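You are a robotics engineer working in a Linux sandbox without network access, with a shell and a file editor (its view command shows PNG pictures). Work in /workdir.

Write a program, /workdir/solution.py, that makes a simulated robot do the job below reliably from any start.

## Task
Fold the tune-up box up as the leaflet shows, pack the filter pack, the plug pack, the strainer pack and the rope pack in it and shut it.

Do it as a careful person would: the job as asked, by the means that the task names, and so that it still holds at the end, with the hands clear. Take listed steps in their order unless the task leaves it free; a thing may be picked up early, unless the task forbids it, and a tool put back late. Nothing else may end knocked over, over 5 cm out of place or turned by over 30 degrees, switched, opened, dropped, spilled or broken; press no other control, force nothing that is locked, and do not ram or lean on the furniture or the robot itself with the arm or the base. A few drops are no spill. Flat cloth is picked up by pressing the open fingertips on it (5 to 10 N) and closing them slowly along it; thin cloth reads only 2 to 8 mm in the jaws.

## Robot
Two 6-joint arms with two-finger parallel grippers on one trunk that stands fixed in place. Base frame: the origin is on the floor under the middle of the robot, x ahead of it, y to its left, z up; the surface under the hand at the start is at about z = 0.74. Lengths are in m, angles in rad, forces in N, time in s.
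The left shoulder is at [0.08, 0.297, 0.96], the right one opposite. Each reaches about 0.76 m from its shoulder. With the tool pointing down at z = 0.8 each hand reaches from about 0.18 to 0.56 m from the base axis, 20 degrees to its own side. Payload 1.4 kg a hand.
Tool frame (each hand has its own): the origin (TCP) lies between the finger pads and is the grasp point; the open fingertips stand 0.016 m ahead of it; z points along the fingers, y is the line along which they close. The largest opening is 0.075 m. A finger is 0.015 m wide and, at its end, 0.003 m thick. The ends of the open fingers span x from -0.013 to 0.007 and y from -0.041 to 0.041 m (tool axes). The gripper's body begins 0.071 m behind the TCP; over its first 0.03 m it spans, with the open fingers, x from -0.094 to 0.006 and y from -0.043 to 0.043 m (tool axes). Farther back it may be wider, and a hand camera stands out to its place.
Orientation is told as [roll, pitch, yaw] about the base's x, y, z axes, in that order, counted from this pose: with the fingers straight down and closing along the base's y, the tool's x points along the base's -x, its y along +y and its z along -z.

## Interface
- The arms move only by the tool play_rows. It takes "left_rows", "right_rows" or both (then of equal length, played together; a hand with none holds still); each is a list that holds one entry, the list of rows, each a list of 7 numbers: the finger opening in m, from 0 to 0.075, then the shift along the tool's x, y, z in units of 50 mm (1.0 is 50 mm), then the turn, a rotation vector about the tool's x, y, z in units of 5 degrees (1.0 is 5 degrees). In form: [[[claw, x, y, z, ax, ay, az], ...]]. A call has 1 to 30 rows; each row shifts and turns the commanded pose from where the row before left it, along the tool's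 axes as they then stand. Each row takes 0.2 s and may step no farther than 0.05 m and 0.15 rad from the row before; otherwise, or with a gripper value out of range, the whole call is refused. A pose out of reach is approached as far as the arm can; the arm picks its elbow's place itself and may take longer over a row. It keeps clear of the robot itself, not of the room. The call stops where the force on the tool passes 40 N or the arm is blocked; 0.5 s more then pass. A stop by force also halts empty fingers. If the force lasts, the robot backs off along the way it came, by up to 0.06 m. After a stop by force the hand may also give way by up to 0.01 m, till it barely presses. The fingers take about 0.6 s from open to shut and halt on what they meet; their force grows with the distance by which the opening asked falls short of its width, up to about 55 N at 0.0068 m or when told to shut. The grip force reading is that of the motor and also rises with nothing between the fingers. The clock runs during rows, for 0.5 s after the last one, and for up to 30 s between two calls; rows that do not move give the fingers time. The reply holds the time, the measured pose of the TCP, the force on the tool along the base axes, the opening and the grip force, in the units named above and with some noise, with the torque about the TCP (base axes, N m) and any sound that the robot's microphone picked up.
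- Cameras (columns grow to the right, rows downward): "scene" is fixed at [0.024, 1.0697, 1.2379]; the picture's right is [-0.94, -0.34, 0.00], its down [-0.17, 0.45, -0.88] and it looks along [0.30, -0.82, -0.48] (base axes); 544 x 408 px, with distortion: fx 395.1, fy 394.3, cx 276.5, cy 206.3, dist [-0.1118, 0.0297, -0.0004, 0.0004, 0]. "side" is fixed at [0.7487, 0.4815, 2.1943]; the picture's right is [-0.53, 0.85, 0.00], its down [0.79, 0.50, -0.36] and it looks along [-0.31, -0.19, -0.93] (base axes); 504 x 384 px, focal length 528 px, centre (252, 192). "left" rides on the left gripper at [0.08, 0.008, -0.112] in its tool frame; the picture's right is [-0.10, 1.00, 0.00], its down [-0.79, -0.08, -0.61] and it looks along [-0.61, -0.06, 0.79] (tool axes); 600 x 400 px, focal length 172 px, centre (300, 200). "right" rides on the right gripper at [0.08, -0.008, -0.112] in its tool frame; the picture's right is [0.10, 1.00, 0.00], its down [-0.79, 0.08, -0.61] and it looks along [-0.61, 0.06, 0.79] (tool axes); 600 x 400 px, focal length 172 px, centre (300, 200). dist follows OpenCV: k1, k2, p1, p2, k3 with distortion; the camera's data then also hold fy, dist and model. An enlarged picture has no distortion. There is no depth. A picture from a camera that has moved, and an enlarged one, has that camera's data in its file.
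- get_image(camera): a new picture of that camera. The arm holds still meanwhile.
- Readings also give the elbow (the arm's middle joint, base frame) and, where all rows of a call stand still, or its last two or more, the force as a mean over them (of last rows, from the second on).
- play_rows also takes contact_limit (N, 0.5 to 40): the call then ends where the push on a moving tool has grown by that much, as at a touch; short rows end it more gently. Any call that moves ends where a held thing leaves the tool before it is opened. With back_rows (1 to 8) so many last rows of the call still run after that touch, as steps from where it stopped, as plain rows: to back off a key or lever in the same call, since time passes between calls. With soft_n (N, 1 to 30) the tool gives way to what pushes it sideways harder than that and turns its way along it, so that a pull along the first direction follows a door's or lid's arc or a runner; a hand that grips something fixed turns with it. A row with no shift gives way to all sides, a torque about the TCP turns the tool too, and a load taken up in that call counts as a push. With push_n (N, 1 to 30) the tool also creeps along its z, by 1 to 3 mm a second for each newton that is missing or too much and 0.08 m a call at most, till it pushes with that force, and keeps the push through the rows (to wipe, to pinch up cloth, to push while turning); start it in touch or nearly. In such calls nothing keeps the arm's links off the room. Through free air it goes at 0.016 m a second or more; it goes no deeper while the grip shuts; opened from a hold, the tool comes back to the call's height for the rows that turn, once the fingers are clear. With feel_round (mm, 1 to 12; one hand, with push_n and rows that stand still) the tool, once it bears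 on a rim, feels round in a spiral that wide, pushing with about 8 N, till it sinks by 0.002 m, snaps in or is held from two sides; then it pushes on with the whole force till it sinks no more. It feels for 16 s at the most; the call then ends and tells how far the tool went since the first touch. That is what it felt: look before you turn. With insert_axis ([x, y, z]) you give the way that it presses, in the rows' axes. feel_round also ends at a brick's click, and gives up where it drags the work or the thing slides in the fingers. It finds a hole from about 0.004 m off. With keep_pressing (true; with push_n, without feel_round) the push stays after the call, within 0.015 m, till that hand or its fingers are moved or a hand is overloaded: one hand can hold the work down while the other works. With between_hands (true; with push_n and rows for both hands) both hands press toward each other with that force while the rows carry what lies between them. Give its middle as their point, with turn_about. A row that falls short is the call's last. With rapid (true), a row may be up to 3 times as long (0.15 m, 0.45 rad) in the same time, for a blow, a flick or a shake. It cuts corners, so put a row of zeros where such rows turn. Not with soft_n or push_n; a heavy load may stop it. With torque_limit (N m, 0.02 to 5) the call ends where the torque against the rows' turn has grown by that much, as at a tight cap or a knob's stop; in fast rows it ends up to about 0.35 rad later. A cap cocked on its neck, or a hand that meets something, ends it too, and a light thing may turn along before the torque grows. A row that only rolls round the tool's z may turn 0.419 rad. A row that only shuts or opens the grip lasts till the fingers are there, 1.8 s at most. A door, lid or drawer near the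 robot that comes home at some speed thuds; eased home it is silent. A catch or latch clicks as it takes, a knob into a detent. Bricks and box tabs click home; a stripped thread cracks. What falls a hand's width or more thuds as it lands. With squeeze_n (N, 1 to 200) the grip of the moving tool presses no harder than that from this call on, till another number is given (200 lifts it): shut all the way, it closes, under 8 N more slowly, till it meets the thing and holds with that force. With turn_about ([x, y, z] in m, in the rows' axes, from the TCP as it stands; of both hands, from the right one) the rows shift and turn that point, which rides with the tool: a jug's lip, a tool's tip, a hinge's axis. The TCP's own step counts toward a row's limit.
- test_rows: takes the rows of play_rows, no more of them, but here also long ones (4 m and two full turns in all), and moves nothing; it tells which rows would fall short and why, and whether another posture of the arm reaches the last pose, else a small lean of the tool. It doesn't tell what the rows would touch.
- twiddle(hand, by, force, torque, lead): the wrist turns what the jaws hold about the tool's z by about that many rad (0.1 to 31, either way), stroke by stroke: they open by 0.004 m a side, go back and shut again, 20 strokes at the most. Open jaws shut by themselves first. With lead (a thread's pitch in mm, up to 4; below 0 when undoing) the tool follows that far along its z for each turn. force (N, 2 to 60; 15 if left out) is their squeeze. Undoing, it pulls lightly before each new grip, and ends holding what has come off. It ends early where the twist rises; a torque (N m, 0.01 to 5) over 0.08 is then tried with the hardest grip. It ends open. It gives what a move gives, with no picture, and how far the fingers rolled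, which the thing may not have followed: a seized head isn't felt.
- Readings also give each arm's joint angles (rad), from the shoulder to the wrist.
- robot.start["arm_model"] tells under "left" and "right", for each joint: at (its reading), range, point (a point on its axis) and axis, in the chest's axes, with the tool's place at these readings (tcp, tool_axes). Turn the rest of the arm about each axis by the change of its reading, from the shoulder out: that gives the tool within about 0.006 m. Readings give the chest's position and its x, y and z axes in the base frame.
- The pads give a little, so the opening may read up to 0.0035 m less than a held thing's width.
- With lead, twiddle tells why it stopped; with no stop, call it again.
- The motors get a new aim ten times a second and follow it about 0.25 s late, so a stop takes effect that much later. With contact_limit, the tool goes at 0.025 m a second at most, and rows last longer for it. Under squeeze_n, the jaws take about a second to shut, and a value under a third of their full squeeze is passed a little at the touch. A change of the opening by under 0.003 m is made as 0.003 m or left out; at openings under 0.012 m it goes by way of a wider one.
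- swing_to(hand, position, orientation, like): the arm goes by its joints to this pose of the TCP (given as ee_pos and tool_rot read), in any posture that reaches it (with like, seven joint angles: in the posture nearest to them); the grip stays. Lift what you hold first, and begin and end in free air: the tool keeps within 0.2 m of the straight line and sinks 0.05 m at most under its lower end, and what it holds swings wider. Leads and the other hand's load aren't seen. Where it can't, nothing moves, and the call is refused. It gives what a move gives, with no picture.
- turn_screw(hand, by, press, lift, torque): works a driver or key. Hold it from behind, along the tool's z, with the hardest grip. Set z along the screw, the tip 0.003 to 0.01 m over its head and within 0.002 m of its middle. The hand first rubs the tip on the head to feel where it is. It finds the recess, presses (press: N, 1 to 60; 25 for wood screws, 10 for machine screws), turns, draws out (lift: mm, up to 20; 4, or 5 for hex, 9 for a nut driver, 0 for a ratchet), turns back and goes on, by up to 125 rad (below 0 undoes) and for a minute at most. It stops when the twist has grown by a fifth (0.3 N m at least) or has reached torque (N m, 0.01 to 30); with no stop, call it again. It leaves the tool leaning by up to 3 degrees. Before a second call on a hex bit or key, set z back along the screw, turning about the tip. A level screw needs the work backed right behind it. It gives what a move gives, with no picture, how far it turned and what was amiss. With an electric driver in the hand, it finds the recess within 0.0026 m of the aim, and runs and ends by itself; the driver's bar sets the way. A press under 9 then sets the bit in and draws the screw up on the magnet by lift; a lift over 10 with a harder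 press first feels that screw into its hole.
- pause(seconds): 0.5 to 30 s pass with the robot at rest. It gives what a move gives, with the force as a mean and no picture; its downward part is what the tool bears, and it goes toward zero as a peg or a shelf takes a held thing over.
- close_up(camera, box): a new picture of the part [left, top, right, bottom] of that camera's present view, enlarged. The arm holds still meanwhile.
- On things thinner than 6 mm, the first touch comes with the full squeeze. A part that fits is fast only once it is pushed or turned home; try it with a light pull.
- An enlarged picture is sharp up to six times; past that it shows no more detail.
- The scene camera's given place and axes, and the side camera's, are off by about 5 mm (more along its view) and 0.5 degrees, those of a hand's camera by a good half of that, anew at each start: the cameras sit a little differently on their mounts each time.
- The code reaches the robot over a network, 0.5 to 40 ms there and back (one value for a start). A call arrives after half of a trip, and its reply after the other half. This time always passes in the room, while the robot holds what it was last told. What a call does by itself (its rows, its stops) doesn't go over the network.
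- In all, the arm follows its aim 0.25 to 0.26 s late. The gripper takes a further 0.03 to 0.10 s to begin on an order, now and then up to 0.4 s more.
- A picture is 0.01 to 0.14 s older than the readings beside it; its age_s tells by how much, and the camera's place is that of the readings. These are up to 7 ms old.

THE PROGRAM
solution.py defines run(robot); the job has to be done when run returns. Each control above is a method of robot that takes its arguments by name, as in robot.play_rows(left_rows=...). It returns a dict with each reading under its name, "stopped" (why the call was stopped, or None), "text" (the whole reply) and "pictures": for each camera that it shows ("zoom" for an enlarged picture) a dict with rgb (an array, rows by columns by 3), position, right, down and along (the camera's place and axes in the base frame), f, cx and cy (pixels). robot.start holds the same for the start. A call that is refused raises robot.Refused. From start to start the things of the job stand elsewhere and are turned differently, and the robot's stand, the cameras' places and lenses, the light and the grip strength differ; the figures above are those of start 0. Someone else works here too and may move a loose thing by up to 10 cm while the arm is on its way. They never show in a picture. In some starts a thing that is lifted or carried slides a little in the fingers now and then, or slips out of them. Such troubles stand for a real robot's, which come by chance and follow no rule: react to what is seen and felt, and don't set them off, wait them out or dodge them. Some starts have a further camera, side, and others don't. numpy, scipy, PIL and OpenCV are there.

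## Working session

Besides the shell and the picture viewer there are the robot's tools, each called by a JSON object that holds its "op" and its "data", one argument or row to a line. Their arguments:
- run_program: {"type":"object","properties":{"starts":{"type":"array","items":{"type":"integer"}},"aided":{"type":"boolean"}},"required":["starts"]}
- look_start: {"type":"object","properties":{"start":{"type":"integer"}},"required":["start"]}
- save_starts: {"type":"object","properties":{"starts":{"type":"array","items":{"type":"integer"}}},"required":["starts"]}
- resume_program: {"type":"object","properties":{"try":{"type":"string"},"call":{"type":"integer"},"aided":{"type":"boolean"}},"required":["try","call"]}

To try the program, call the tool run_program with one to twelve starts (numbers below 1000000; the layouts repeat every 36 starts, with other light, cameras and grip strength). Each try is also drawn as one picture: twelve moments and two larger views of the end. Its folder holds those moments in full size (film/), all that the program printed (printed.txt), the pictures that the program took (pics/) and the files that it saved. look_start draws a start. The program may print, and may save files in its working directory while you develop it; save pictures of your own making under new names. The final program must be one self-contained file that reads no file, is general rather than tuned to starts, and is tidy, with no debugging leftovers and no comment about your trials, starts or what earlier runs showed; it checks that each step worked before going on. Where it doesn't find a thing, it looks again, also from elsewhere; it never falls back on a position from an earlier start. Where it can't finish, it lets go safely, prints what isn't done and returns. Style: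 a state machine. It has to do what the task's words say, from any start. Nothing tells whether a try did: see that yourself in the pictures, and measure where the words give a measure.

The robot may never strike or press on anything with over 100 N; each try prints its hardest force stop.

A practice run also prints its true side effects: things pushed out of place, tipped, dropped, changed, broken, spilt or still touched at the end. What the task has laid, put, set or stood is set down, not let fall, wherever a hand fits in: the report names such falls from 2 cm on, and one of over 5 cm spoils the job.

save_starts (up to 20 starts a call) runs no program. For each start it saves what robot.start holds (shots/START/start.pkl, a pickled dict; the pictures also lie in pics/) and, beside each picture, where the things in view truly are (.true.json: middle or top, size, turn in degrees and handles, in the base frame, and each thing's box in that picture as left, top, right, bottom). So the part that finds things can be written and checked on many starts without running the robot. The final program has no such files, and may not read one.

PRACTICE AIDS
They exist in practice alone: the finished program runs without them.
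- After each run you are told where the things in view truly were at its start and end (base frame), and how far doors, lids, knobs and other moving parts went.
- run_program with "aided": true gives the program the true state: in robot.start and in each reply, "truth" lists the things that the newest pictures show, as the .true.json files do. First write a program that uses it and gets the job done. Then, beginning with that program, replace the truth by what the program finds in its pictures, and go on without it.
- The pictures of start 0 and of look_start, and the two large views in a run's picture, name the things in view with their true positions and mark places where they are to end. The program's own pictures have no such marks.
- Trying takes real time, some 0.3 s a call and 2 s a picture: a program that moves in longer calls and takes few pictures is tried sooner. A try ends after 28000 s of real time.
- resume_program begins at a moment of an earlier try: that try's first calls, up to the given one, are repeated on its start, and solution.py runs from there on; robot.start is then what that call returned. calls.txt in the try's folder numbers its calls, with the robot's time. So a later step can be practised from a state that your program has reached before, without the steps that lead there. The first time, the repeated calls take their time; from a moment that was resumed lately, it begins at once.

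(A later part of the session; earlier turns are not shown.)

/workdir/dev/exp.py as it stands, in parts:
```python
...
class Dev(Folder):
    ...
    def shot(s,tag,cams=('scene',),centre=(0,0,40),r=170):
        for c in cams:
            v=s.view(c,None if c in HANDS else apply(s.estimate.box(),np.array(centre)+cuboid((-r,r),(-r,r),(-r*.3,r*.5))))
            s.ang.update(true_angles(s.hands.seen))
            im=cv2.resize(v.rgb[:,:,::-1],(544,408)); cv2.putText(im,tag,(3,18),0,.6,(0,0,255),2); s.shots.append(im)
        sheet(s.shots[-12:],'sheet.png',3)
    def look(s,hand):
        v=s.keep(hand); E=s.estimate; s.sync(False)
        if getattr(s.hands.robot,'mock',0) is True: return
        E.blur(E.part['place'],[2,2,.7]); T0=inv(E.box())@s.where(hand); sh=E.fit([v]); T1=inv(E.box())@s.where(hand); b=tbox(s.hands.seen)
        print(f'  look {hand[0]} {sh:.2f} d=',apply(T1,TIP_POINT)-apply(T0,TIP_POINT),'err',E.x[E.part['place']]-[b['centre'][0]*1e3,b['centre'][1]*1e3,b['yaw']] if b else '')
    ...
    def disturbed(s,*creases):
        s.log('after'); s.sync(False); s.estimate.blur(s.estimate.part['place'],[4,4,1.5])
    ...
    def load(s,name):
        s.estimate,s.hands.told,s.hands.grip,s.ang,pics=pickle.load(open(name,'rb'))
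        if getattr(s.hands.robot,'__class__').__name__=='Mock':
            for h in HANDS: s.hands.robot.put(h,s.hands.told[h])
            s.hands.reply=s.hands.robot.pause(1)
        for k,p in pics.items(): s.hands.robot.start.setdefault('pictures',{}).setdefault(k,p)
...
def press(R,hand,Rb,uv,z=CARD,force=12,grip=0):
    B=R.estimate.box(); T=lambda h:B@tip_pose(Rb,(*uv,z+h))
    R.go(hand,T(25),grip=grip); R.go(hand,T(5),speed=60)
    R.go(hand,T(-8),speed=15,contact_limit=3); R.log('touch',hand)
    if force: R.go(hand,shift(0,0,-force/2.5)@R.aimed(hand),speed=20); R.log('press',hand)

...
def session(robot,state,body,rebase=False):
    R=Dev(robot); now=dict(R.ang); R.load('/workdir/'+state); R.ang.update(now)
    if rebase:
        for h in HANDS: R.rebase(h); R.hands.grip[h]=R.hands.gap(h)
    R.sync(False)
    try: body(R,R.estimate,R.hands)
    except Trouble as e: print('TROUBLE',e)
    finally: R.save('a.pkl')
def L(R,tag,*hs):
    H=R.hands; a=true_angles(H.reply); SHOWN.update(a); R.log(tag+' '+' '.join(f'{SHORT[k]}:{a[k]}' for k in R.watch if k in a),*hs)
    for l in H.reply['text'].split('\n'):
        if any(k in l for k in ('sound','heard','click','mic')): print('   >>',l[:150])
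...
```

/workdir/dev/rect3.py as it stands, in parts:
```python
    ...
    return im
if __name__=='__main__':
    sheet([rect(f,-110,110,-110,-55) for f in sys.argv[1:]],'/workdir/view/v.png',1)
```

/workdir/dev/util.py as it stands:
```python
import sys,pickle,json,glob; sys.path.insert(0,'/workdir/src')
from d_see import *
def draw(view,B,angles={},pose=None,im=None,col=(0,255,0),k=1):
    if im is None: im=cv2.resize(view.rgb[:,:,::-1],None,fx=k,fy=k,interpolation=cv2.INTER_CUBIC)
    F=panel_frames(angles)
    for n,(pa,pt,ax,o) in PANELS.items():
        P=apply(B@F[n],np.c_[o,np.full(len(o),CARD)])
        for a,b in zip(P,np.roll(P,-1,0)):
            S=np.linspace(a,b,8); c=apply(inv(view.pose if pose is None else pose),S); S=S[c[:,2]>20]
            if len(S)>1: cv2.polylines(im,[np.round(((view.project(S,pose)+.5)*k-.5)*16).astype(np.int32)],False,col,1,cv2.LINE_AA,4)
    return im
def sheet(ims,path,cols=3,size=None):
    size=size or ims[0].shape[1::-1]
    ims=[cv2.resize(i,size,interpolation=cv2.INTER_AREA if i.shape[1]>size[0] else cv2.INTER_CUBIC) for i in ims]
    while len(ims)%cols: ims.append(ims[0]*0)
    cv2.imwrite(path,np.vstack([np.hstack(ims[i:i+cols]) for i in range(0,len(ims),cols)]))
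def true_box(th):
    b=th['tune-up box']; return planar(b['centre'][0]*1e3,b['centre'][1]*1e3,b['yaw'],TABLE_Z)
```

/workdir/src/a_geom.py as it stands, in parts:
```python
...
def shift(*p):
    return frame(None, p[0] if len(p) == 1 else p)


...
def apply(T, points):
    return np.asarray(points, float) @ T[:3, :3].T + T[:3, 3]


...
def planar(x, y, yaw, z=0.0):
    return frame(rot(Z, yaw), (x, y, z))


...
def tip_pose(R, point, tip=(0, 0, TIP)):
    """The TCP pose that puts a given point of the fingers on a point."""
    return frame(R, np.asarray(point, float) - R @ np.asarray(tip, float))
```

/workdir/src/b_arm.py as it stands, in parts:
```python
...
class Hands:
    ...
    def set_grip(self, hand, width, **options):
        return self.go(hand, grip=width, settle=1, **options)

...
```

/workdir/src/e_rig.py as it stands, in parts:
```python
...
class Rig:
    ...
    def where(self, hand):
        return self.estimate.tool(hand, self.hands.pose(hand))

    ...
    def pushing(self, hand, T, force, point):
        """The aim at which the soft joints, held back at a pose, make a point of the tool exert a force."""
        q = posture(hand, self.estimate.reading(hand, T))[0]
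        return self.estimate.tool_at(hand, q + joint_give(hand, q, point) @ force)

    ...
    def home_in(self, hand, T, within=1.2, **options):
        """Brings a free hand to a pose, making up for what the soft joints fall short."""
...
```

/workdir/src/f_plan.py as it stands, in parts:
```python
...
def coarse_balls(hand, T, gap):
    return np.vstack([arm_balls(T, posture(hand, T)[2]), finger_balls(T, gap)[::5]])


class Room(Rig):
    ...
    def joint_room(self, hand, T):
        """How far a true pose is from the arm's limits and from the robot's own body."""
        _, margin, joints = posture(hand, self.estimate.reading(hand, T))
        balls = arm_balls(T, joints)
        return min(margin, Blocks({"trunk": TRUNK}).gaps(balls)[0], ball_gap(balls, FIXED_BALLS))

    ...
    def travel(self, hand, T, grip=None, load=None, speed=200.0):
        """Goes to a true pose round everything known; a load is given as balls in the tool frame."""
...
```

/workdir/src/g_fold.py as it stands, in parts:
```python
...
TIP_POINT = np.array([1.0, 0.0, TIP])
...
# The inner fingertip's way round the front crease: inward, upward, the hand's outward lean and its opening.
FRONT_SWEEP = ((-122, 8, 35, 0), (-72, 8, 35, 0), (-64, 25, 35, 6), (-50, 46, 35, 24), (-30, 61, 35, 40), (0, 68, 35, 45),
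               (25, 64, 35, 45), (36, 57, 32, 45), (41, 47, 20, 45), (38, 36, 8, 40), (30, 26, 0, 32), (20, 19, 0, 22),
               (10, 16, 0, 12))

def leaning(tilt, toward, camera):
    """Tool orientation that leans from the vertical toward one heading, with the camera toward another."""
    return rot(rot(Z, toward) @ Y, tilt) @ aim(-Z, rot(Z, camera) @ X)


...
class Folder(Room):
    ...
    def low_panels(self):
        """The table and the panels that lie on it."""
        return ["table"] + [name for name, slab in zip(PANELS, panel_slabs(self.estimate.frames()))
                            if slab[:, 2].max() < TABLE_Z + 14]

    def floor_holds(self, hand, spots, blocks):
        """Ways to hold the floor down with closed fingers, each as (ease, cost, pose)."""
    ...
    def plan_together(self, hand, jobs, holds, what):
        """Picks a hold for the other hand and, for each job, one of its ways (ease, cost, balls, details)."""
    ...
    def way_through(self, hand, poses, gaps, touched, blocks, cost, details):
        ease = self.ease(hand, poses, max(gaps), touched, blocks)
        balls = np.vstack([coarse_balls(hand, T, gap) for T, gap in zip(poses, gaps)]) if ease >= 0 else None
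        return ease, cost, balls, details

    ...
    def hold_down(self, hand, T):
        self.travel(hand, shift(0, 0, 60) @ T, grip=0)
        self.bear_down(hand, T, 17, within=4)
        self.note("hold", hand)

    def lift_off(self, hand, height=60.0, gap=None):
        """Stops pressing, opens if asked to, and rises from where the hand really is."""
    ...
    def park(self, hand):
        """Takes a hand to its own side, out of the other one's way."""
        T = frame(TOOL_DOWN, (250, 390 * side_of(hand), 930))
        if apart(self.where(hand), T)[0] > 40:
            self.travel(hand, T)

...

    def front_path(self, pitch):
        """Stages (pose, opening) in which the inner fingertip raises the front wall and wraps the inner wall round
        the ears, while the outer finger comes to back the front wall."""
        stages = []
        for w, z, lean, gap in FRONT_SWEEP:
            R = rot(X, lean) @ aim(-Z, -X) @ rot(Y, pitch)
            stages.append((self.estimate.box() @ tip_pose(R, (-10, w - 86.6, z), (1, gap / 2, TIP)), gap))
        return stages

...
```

{"op": "resume_program", "data": {
  "try": "056_start21",
  "call": 1110,
  "aided": true
}}

```text
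start 21: the program ran to its end; ended at 2021 s after 16 calls; force stops 0; side effects: kit box is still touched; kit box front is still touched; kit box inner is still touched; picture: runs/061_start21/film.png
truly, at the start (base frame, m): tune-up box middle [0.462, 0.039, 0.741], turned -1.0 degrees; filter pack middle [0.372, -0.276, 0.753], turned 173.0 degrees; tune-up box inside top [0.462, 0.041, 0.743], turned -1.0 degrees; plug pack middle [0.489, -0.223, 0.752], turned 16.0 degrees; strainer pack middle [0.621, -0.353, 0.754], turned 8.0 degrees; rope pack middle [0.631, -0.236, 0.752], turned -141.0 degrees; tune-up box left side middle [0.339, 0.042, 0.741], turned to 0.0 degrees (shut 90.0, open 0.0); tune-up box left front ear middle [0.337, -0.071, 0.741], turned to -0.0 degrees (shut 90.0, open 0.0); tune-up box left back ear middle [0.341, 0.154, 0.741], turned to 0.0 degrees (shut 90.0, open 0.0); tune-up box front wall middle [0.46, -0.074, 0.741], turned to -0.0 degrees (shut 90.0, open 0.0); tune-up box back wall middle [0.464, 0.153, 0.741], turned to -0.0 degrees (shut 90.0, open 0.0); tune-up box wall top middle [0.459, -0.104, 0.741], turned to -0.0 degrees (shut 90.0, open 0.0); tune-up box left lid wing middle [0.354, 0.266, 0.741], turned to 0.0 degrees (shut 90.0, open 0.0); tune-up box inner wall middle [0.459, -0.133, 0.741], turned to -0.0 degrees (shut 90.0, open 0.0); tune-up box lid middle [0.466, 0.261, 0.741], turned to 0.0 degrees (shut 90.0, open 0.0); tune-up box right side middle [0.585, 0.037, 0.741], turned to 0.0 degrees (shut 90.0, open 0.0)
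truly, at the end (base frame, m): tune-up box middle [0.4, 0.073, 0.741], turned -1.0 degrees; filter pack middle [0.372, -0.276, 0.753], turned 173.0 degrees; tune-up box inside top [0.4, 0.074, 0.743], turned -1.0 degrees; plug pack middle [0.489, -0.223, 0.752], turned 16.0 degrees; strainer pack middle [0.621, -0.353, 0.754], turned 8.0 degrees; rope pack middle [0.631, -0.236, 0.752], turned -141.0 degrees; tune-up box inner wall middle [0.399, -0.003, 0.773], turned to 116.1 degrees (shut 90.0, open 0.0); tune-up box front wall middle [0.399, -0.014, 0.768], turned to 89.8 degrees (shut 90.0, open 0.0); tune-up box wall top middle [0.399, -0.011, 0.797], turned to 51.5 degrees (shut 90.0, open 0.0); tune-up box back wall middle [0.401, 0.186, 0.742], turned to 0.1 degrees (shut 90.0, open 0.0); tune-up box left front ear middle [0.33, -0.01, 0.769], turned to 89.6 degrees (shut 90.0, open 0.0); tune-up box right back ear middle [0.469, 0.16, 0.769], turned to 81.1 degrees (shut 90.0, open 0.0); tune-up box left back ear middle [0.332, 0.158, 0.769], turned to 86.3 degrees (shut 90.0, open 0.0); tune-up box right side middle [0.497, 0.072, 0.768], turned to 87.5 degrees (shut 90.0, open 0.0); tune-up box left side middle [0.302, 0.074, 0.768], turned to 87.5 degrees (shut 90.0, open 0.0); tune-up box lid middle [0.402, 0.294, 0.742], turned to -0.1 degrees (shut 90.0, open 0.0)
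truly, parts that move: tune-up box left side turns from 90 (shut) to 0 (open) degrees: 0 at the start, 0 to 87.8 on the way, 87.5 at the end; tune-up box left front ear turns from 90 (shut) to 0 (open) degrees: -0 at the start, -0 to 90 on the way, 89.6 at the end; tune-up box left back ear turns from 90 (shut) to 0 (open) degrees: 0 at the start, 0 to 86.3 on the way, 86.3 at the end; tune-up box front wall turns from 90 (shut) to 0 (open) degrees: -0 at the start, -0 to 90.6 on the way, 89.8 at the end; tune-up box back wall turns from 90 (shut) to 0 (open) degrees: -0 at the start, -0 to 0.1 on the way, 0.1 at the end; tune-up box wall top turns from 90 (shut) to 0 (open) degrees: -0 at the start, -0 to 59.2 on the way, 51.5 at the end; tune-up box left lid wing turns from 90 (shut) to 0 (open) degrees: 0 at the start, 0 to 0 on the way, 0 at the end; tune-up box inner wall turns from 90 (shut) to 0 (open) degrees: -0 at the start, -0 to 123 on the way, 116.1 at the end
2002s start F:90.5 R:53.3 I:123.0 nS:87.3  box=400,73,-1 | r -11,-86,22 F=-1,0,10 g=9.8/26N
2003s squeeze 25 F:90.5 R:56.2 I:122.0 nS:87.5  box=400,73,-1 | r -11,-87,22 F=-2,1,6 g=9.1/22N
2004s open F:90.3 R:53.6 I:119.5 nS:87.6  box=400,73,-1 | r -11,-86,21 F=-2,-0,4 g=12.6/3N
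2005s squeeze 6 F:90.5 R:56.1 I:121.0 nS:87.7  box=400,73,-1 | r -11,-86,20 F=1,1,6 g=9.8/8N
2006s open F:90.4 R:54.3 I:120.8 nS:87.7  box=400,73,-1 | r -10,-86,20 F=-3,-2,4 g=11.2/5N
2006s squeeze 6 F:90.4 R:54.4 I:120.8 nS:87.7  box=400,73,-1 | r -10,-86,20 F=-3,-1,3 g=11.2/4N
2007s open F:90.4 R:54.4 I:120.7 nS:87.7  box=400,73,-1 | r -10,-86,20 F=-3,-1,3 g=11.2/5N
2010s lean 6 F:90.1 R:49.4 I:119.2 nS:87.5  box=400,73,-1 | r -12,-87,16 F=-4,-2,1 g=17.5/3N
2011s squeeze 12 F:90.5 R:53.8 I:121.9 nS:87.6  box=400,73,-1 | r -13,-89,17 F=3,1,1 g=12.6/8N
2013s down F:90.5 R:58.6 I:120.5 nS:87.8  box=400,73,-1 | r -13,-90,14 F=-4,-3,5 g=10.5/8N
   !! out of reach
2014s down F:90.5 R:59.2 I:120.1 nS:87.8  box=400,73,-1 | r -13,-90,14 F=-4,-3,6 g=10.5/8N
2015s open F:90.4 R:51.7 I:120.3 nS:87.6  box=400,73,-1 | r -9,-87,11 F=2,1,2 g=16.1/2N
   !! out of reach
2016s lean 10 F:89.9 R:50.5 I:116.9 nS:87.4  box=400,73,-1 | r -9,-86,11 F=-2,-2,1 g=20.3/2N
2017s squeeze 20 F:90.6 R:57.4 I:121.9 nS:87.7  box=400,73,-1 | r -10,-88,11 F=1,-1,1 g=9.8/19N
   !! out of reach
2018s down F:90.5 R:58.4 I:121.0 nS:87.7  box=400,73,-1 | r -10,-88,11 F=1,-2,1 g=9.8/19N
2020s down F:90.5 R:58.7 I:120.7 nS:87.8  box=400,73,-1 | r -10,-88,11 F=1,-1,1 g=9.8/19N
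2021s open F:89.8 R:51.5 I:116.1 nS:87.5  box=400,73,-1 | r -7,-86,10 F=-2,-2,-0 g=20.3/2N
```

```bash
cd /workdir; python3 - <<'E'
p='src/g_fold.py'; s=open(p).read()
a=s.index('FRONT_SWEEP = '); b=s.index('def leaning(')
s=s[:a]+'''FRONT_SWEEP = ((-122, 8, 35, 0), (-72, 8, 35, 0), (-64, 27, 35, 6), (-50, 50, 35, 24), (-29, 65, 35, 40), (0, 73, 35, 45),
               (22, 76, 35, 45), (36, 69, 33, 45), (42, 54, 20, 46), (39, 40, 8, 41), (31, 29, 0, 33), (20, 21, 0, 22),
               (10, 18, 0, 13))
PALM_EDGE = np.array([-94.0, 0.0, -71.0])


'''+s[b:]
a=s.index('    def front_path')
s=s[:a]+'''    def front_path(self):
        """Stages (pose, opening) in which the inner fingertip raises the front wall and wraps the inner wall round
        the ears, while the outer finger comes to back the front wall."""
        box = self.estimate.box()
        return [(box @ tip_pose(rot(X, lean) @ aim(-Z, -X), (-40, w - 86.6, z), (1, gap / 2, TIP)), gap)
                for w, z, lean, gap in FRONT_SWEEP]

    def palm_on_ridge(self):
        """The pose in which the fingers enclose the front wall and the palm's edge rests on it."""
        return self.estimate.box() @ tip_pose(rot(Y, 24) @ aim(-Z, -X), (68, -83.3, 57), PALM_EDGE)

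    def plan_front(self):
        touched = ["front", "ridge", "inner", "near front ear", "far front ear", *self.low_panels()]
        blocks = self.blocks({"front": 90, "ridge": 90, "inner": 90})
        poses, gaps = zip(*self.front_path())
        ease, cost, balls, _ = self.way_through("right", poses, gaps, touched, blocks, 0.0, None)
        if ease >= 0:
            ease = min(ease, self.joint_room("right", self.palm_on_ridge()) - 5)
            balls = np.vstack([balls, coarse_balls("right", self.palm_on_ridge(), 13)]) + (0, 0, 0, 10)
        spots = [(0.1 * abs(u + 35), (u, v)) for u in (-35, -10) for v in (35, 55)]
        return self.plan_together("right", [[(ease, cost, balls, None)]], self.floor_holds("left", spots, blocks),
                                  "roll the front wall over")[0]

    def sweep(self, hand, stages, push, **options):
        aims = [self.pushing(hand, T, push, (1, gap / 2, TIP)) for T, gap in stages]
        self.go(hand, *aims, grip=[gap for _, gap in stages], settle=1, **options)

    def lock_front(self):
        """Presses the ridge down with the palm and works the inner wall to and fro until its tabs click in."""
        hand = "right"
        self.hands.set_grip(hand, 0, squeeze_n=25)
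        self.L("shut", hand)
        self.hands.set_grip(hand, 13, squeeze_n=200)
        offset = (self.where(hand) @ inv(self.front_path()[-1][0]))
        T = self.palm_on_ridge()
        inward = self.estimate.box()[:3, 1]
        T = shift(inward * ((apply(self.where(hand), TIP_POINT) - apply(T, TIP_POINT)) @ inward)) @ T
        self.go(hand, shift(0, 0, 8) @ T, speed=40, turn=15, settle=1)
        self.L("pitched", hand)
        for depth in (0, 4, 8, 12):
            self.go(hand, shift(0, 0, -depth) @ T, speed=25, settle=1)
            self.L(f"down {depth}", hand)
            if self.hands.force(hand)[2] > 14:
                break
        self.shot("palm", ("scene",), centre=(0, -86, 50), r=110)
        for force in (22, 26, 30, 30):
            if "heard" in self.hands.reply:
                break
            self.press(hand, T[:3, :3], PALM_EDGE, force)
            self.L("press", hand)
            if "heard" in self.hands.reply:
                break
            self.hands.set_grip(hand, 0, squeeze_n=30)
            self.L("shut", hand)
            if "heard" in self.hands.reply:
                break
            self.hands.set_grip(hand, 13, squeeze_n=200)
            self.L("open", hand)

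    def roll_front(self):
        hold = self.plan_front()
        self.park("right")
        self.hold_down("left", hold)
        self.travel("right", shift(0, 0, 50) @ self.front_path()[0][0], grip=0)
        self.look("right")
        path, inward = self.front_path(), self.estimate.box()[:3, 1]
        self.home_in("right", path[0][0], within=2)
        for i in range(1, len(path)):
            self.sweep("right", path[i:i + 1], 2 * inward, speed=50, turn=20, squeeze_n=20)
            if i > 4: self.L(f"sweep {FRONT_SWEEP[i][:2]}", "right")
        self.lock_front()
        self.lift_off("right", 70, gap=OPEN)
        self.lift_off("left", 70)
        self.disturbed("front")
'''
open(p,'w').write(s)
E
cat > solution.py <<'E'
import sys; sys.path.insert(0,'/workdir/dev')
from exp import *
def run(robot): session(robot,'dev/a55.pkl',go,True)
def go(R,E,H):
    R.watch=('front','ridge','inner','near side','near front ear')
    R.roll_front(); R.shot('end',centre=(0,-40,30),r=120)
E
python3 dev/mock.py 2>&1 | cut -c1-200 | tail -30 | cut -c1-120 | grep -v sweep
```

```text
best roll the front wall over: 1.2
4s hold  | l -63,53,-14 F=0,0,20 g=3.0/0N
19s shut   | r -38,-76,18 F=0,0,0 g=3.0/0N
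21s pitched   | r -54,-76,24 F=0,0,0 g=13.0/0N
22s down 0   | r -54,-76,16 F=0,0,0 g=13.0/0N
23s down 4   | r -54,-76,12 F=0,0,0 g=13.0/0N
24s down 8   | r -54,-76,8 F=0,0,0 g=13.0/0N
25s down 12   | r -54,-76,4 F=0,0,0 g=13.0/0N
26s press   | r -62,-82,-9 F=0,0,20 g=13.0/0N
27s shut   | r -62,-82,-9 F=0,0,20 g=3.0/0N
28s open   | r -62,-82,-9 F=0,0,20 g=13.0/0N
29s press   | r -72,-90,-27 F=0,0,20 g=13.0/0N
30s shut   | r -72,-90,-27 F=0,0,20 g=3.0/0N
31s open   | r -72,-90,-27 F=0,0,20 g=13.0/0N
32s press   | r -83,-99,-47 F=0,0,20 g=13.0/0N
33s shut   | r -83,-99,-47 F=0,0,20 g=3.0/0N
34s open   | r -83,-99,-47 F=0,0,20 g=13.0/0N
35s press   | r -94,-109,-66 F=0,0,20 g=13.0/0N
36s shut   | r -94,-109,-66 F=0,0,20 g=3.0/0N
37s open   | r -94,-109,-66 F=0,0,20 g=13.0/0N
42s after 
calls 42
```

{"op": "resume_program", "data": {
  "try": "055_start21",
  "call": 1082,
  "aided": true
}}

```text
start 21: the program ran to its end; ended at 2013 s after 34 calls; force stops 0; side effects: kit box is still touched; kit box roll is still touched; picture: runs/062_start21/film.png
truly, at the start (base frame, m): tune-up box middle [0.462, 0.039, 0.741], turned -1.0 degrees; filter pack middle [0.372, -0.276, 0.753], turned 173.0 degrees; tune-up box inside top [0.462, 0.041, 0.743], turned -1.0 degrees; plug pack middle [0.489, -0.223, 0.752], turned 16.0 degrees; strainer pack middle [0.621, -0.353, 0.754], turned 8.0 degrees; rope pack middle [0.631, -0.236, 0.752], turned -141.0 degrees; tune-up box left side middle [0.339, 0.042, 0.741], turned to 0.0 degrees (shut 90.0, open 0.0); tune-up box left front ear middle [0.337, -0.071, 0.741], turned to -0.0 degrees (shut 90.0, open 0.0); tune-up box left back ear middle [0.341, 0.154, 0.741], turned to 0.0 degrees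 (shut 90.0, open 0.0); tune-up box front wall middle [0.46, -0.074, 0.741], turned to -0.0 degrees (shut 90.0, open 0.0); tune-up box back wall middle [0.464, 0.153, 0.741], turned to -0.0 degrees (shut 90.0, open 0.0); tune-up box wall top middle [0.459, -0.104, 0.741], turned to -0.0 degrees (shut 90.0, open 0.0); tune-up box left lid wing middle [0.354, 0.266, 0.741], turned to 0.0 degrees (shut 90.0, open 0.0); tune-up box inner wall middle [0.459, -0.133, 0.741], turned to -0.0 degrees (shut 90.0, open 0.0); tune-up box lid middle [0.466, 0.261, 0.741], turned to 0.0 degrees (shut 90.0, open 0.0); tune-up box right side middle [0.585, 0.037, 0.741], turned to 0.0 degrees (shut 90.0, open 0.0)
truly, at the end (base frame, m): tune-up box middle [0.402, 0.068, 0.741], turned 0.0 degrees; filter pack middle [0.372, -0.276, 0.753], turned 173.0 degrees; tune-up box inside top [0.402, 0.07, 0.743], turned 0.0 degrees; plug pack middle [0.489, -0.223, 0.752], turned 16.0 degrees; strainer pack middle [0.621, -0.353, 0.754], turned 8.0 degrees; rope pack middle [0.631, -0.236, 0.752], turned -141.0 degrees; tune-up box left front ear middle [0.334, -0.016, 0.769], turned to 89.6 degrees (shut 90.0, open 0.0); tune-up box front wall middle [0.402, -0.019, 0.768], turned to 90.0 degrees (shut 90.0, open 0.0); tune-up box inner wall middle [0.402, -0.012, 0.769], turned to 98.5 degrees (shut 90.0, open 0.0); tune-up box wall top middle [0.402, -0.015, 0.795], turned to 80.6 degrees (shut 90.0, open 0.0); tune-up box left back ear middle [0.334, 0.153, 0.769], turned to 86.3 degrees (shut 90.0, open 0.0); tune-up box left side middle [0.305, 0.068, 0.768], turned to 88.9 degrees (shut 90.0, open 0.0); tune-up box back wall middle [0.401, 0.181, 0.741], turned to 0.0 degrees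 (shut 90.0, open 0.0); tune-up box right front ear middle [0.47, -0.015, 0.769], turned to 89.6 degrees (shut 90.0, open 0.0); tune-up box right back ear middle [0.47, 0.156, 0.769], turned to 81.1 degrees (shut 90.0, open 0.0); tune-up box right side middle [0.499, 0.068, 0.768], turned to 88.9 degrees (shut 90.0, open 0.0)
truly, parts that move: tune-up box left side turns from 90 (shut) to 0 (open) degrees: 0 at the start, 0 to 88.9 on the way, 88.9 at the end; tune-up box left front ear turns from 90 (shut) to 0 (open) degrees: -0 at the start, -0 to 96.3 on the way, 89.6 at the end; tune-up box left back ear turns from 90 (shut) to 0 (open) degrees: 0 at the start, 0 to 86.3 on the way, 86.3 at the end; tune-up box front wall turns from 90 (shut) to 0 (open) degrees: -0 at the start, -0.9 to 91.6 on the way, 90 at the end; tune-up box back wall turns from 90 (shut) to 0 (open) degrees: -0 at the start, -0 to 0.2 on the way, 0 at the end; tune-up box wall top turns from 90 (shut) to 0 (open) degrees: -0 at the start, -0 to 81.2 on the way, 80.6 at the end; tune-up box left lid wing turns from 90 (shut) to 0 (open) degrees: 0 at the start, 0 to 92.6 on the way, 92.6 at the end; tune-up box inner wall turns from 90 (shut) to 0 (open) degrees: -0 at the start, -0 to 122.1 on the way, 98.5 at the end
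best roll the front wall over: 1.2
1976s hold R=14 nS=81 nFE=80 nBE=86 fS=78 fFE=88 fBE=81 box=400,65,-1 | l -39,37,2 F=-1,-0,19 g=0.0/36N
  look r 0.88 d= [1.3 3.3 3. ] err [-1.1 -3.7  0.5]
1987s sweep (0, 73) F:72.0 R:33.3 I:31.0 nS:78.6 nFE:84.9  box=400,65,-1 | r -41,-105,60 F=-1,-2,2 g=45.1/0N
1988s sweep (22, 76) F:85.9 R:31.2 I:29.7 nS:78.4 nFE:88.6  box=400,65,-1 | r -42,-83,63 F=-3,-4,2 g=45.1/0N
1990s sweep (36, 69) F:91.6 R:29.8 I:41.1 nS:78.5 nFE:96.3  box=400,65,-1 | r -42,-71,59 F=-2,-6,6 g=45.1/0N
1991s sweep (42, 54) F:91.3 R:25.4 I:65.1 nS:79.2 nFE:94.8  box=400,65,-1 | r -45,-64,53 F=2,-4,8 g=45.1/0N
1992s sweep (39, 40) F:91.0 R:21.5 I:79.7 nS:80.0 nFE:93.3  box=400,65,-1 | r -46,-67,49 F=1,-7,17 g=42.0/0N
1994s sweep (31, 29) F:90.7 R:17.6 I:92.8 nS:80.8 nFE:91.9  box=400,65,-1 | r -48,-68,45 F=1,-5,22 g=35.0/13N
1995s sweep (20, 21) F:90.5 R:19.4 I:101.1 nS:82.0 nFE:91.5  box=400,65,-1 | r -48,-70,38 F=1,-4,28 g=32.5/19N
1997s sweep (10, 18) F:89.0 R:25.6 I:105.4 nS:83.2 nFE:89.4  box=400,65,-1 | r -48,-72,34 F=0,-3,26 g=29.7/16N
1998s shut F:89.1 R:29.4 I:108.5 nS:84.1 nFE:89.5  box=400,65,-1 | r -47,-73,33 F=2,-1,23 g=26.6/20N
2002s pitched F:90.5 R:47.8 I:121.2 nS:87.4 nFE:90.0  box=402,68,0 | r -52,-80,25 F=2,-3,5 g=14.0/6N
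2003s down 0 F:90.4 R:48.9 I:121.7 nS:87.5 nFE:89.9  box=402,68,0 | r -53,-81,22 F=3,-1,7 g=13.6/5N
2004s down 4 F:90.5 R:49.6 I:121.3 nS:87.6 nFE:90.0  box=402,68,0 | r -54,-81,20 F=-4,-7,12 g=13.6/4N
2005s down 8 F:90.5 R:50.1 I:120.9 nS:87.6 nFE:90.0  box=402,68,0 | r -54,-81,19 F=-4,-7,16 g=13.6/4N
2006s press F:90.3 R:50.8 I:120.4 nS:87.6 nFE:89.8  box=402,68,0 | r -55,-82,17 F=4,0,20 g=13.6/5N
2007s shut F:90.5 R:57.1 I:122.1 nS:87.7 nFE:90.0  box=402,68,0 | r -55,-84,17 F=6,2,19 g=8.8/30N
2008s open F:90.4 R:60.0 I:114.2 nS:87.9 nFE:90.1  box=402,68,0 | r -56,-83,17 F=2,-1,19 g=12.6/2N
2009s press F:90.1 R:66.8 I:107.6 nS:88.2 nFE:89.7  box=402,68,0 | r -56,-83,14 F=1,1,23 g=12.9/2N
2010s shut F:89.9 R:70.3 I:109.8 nS:88.4 nFE:89.6  box=402,68,0 | r -57,-85,14 F=7,3,23 g=8.8/34N
2011s open F:89.7 R:81.2 I:98.0 nS:88.8 nFE:89.6  box=402,68,0 | r -56,-86,13 F=4,1,22 g=12.9/0N heard=click, click
   >> heard: click, click
TROUBLE a pose is out of the arm's reach
```

```bash
cd /workdir; cp runs/062_start21/a.pkl dev/a62.pkl; tail -1 runs/062_start21/calls.txt; cat > dev/layouts.py <<'E'
import sys; sys.path.insert(0,'/workdir/dev')
from exp import *
import json,glob
def layout(s):
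    th={}
    for f in glob.glob(f'/workdir/shots/{s}/pics/*.true.json'):
        for t in json.load(open(f))['things']: th[t['name']]=t
    return th
if __name__=='__main__':
    ims=[]; k=.26
    def px(p): return np.int32(np.c_[(750-p[:,1])*k,(900-p[:,0])*k])
    names=set()
    for s in range(36):
        th=layout(s); im=np.full((220,330,3),255,np.uint8); B=true_box(th); names|={(n,tuple(t.get('size',()))) for n,t in th.items() if not n.startswith('tune-up box ')}
        for n,(a,b,c,o) in PANELS.items(): cv2.polylines(im,[px(apply(B,np.c_[o,0*o[:,0]]))],True,(40,90,150))
        for n,c in (('filter',(0,150,0)),('plug',(0,200,220)),('strainer',(0,0,255)),('rope',(255,0,0))):
            t=th.get(n+' pack')
            if t: cv2.fillPoly(im,[px(apply(planar(t['centre'][0]*1e3,t['centre'][1]*1e3,t['yaw']),np.array([(-1,-1,0),(1,-1,0),(1,1,0),(-1,1,0)])*np.array(t['size'])*500))],c)
        for y in (300,-300): cv2.circle(im,tuple(px(np.array([[60,y]]))[0].tolist()),int(550*k),(200,200,200))
        cv2.drawMarker(im,tuple(px(np.array([[400,50]]))[0].tolist()),(0,0,0),0,8)
        cv2.putText(im,str(s),(2,14),0,.5,(0,0,0)); im[0]=0; im[:,0]=0; ims.append(im)
    sheet(ims,'/workdir/view/v.png',6); print(names)
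E
python3 dev/layouts.py
```

```text
1116 2013.1 s play_rows
{('filter pack', (0.1, 0.052, 0.026)), ('strainer pack', (0.07, 0.03, 0.028)), ('plug pack', (0.088, 0.025, 0.025)), ('rope pack', (0.066, 0.05, 0.024)), ('box folding leaflet', (0.42, 0.193, 0.265)), ('tune-up box', (0.193, 0.173, 0.003))}
```

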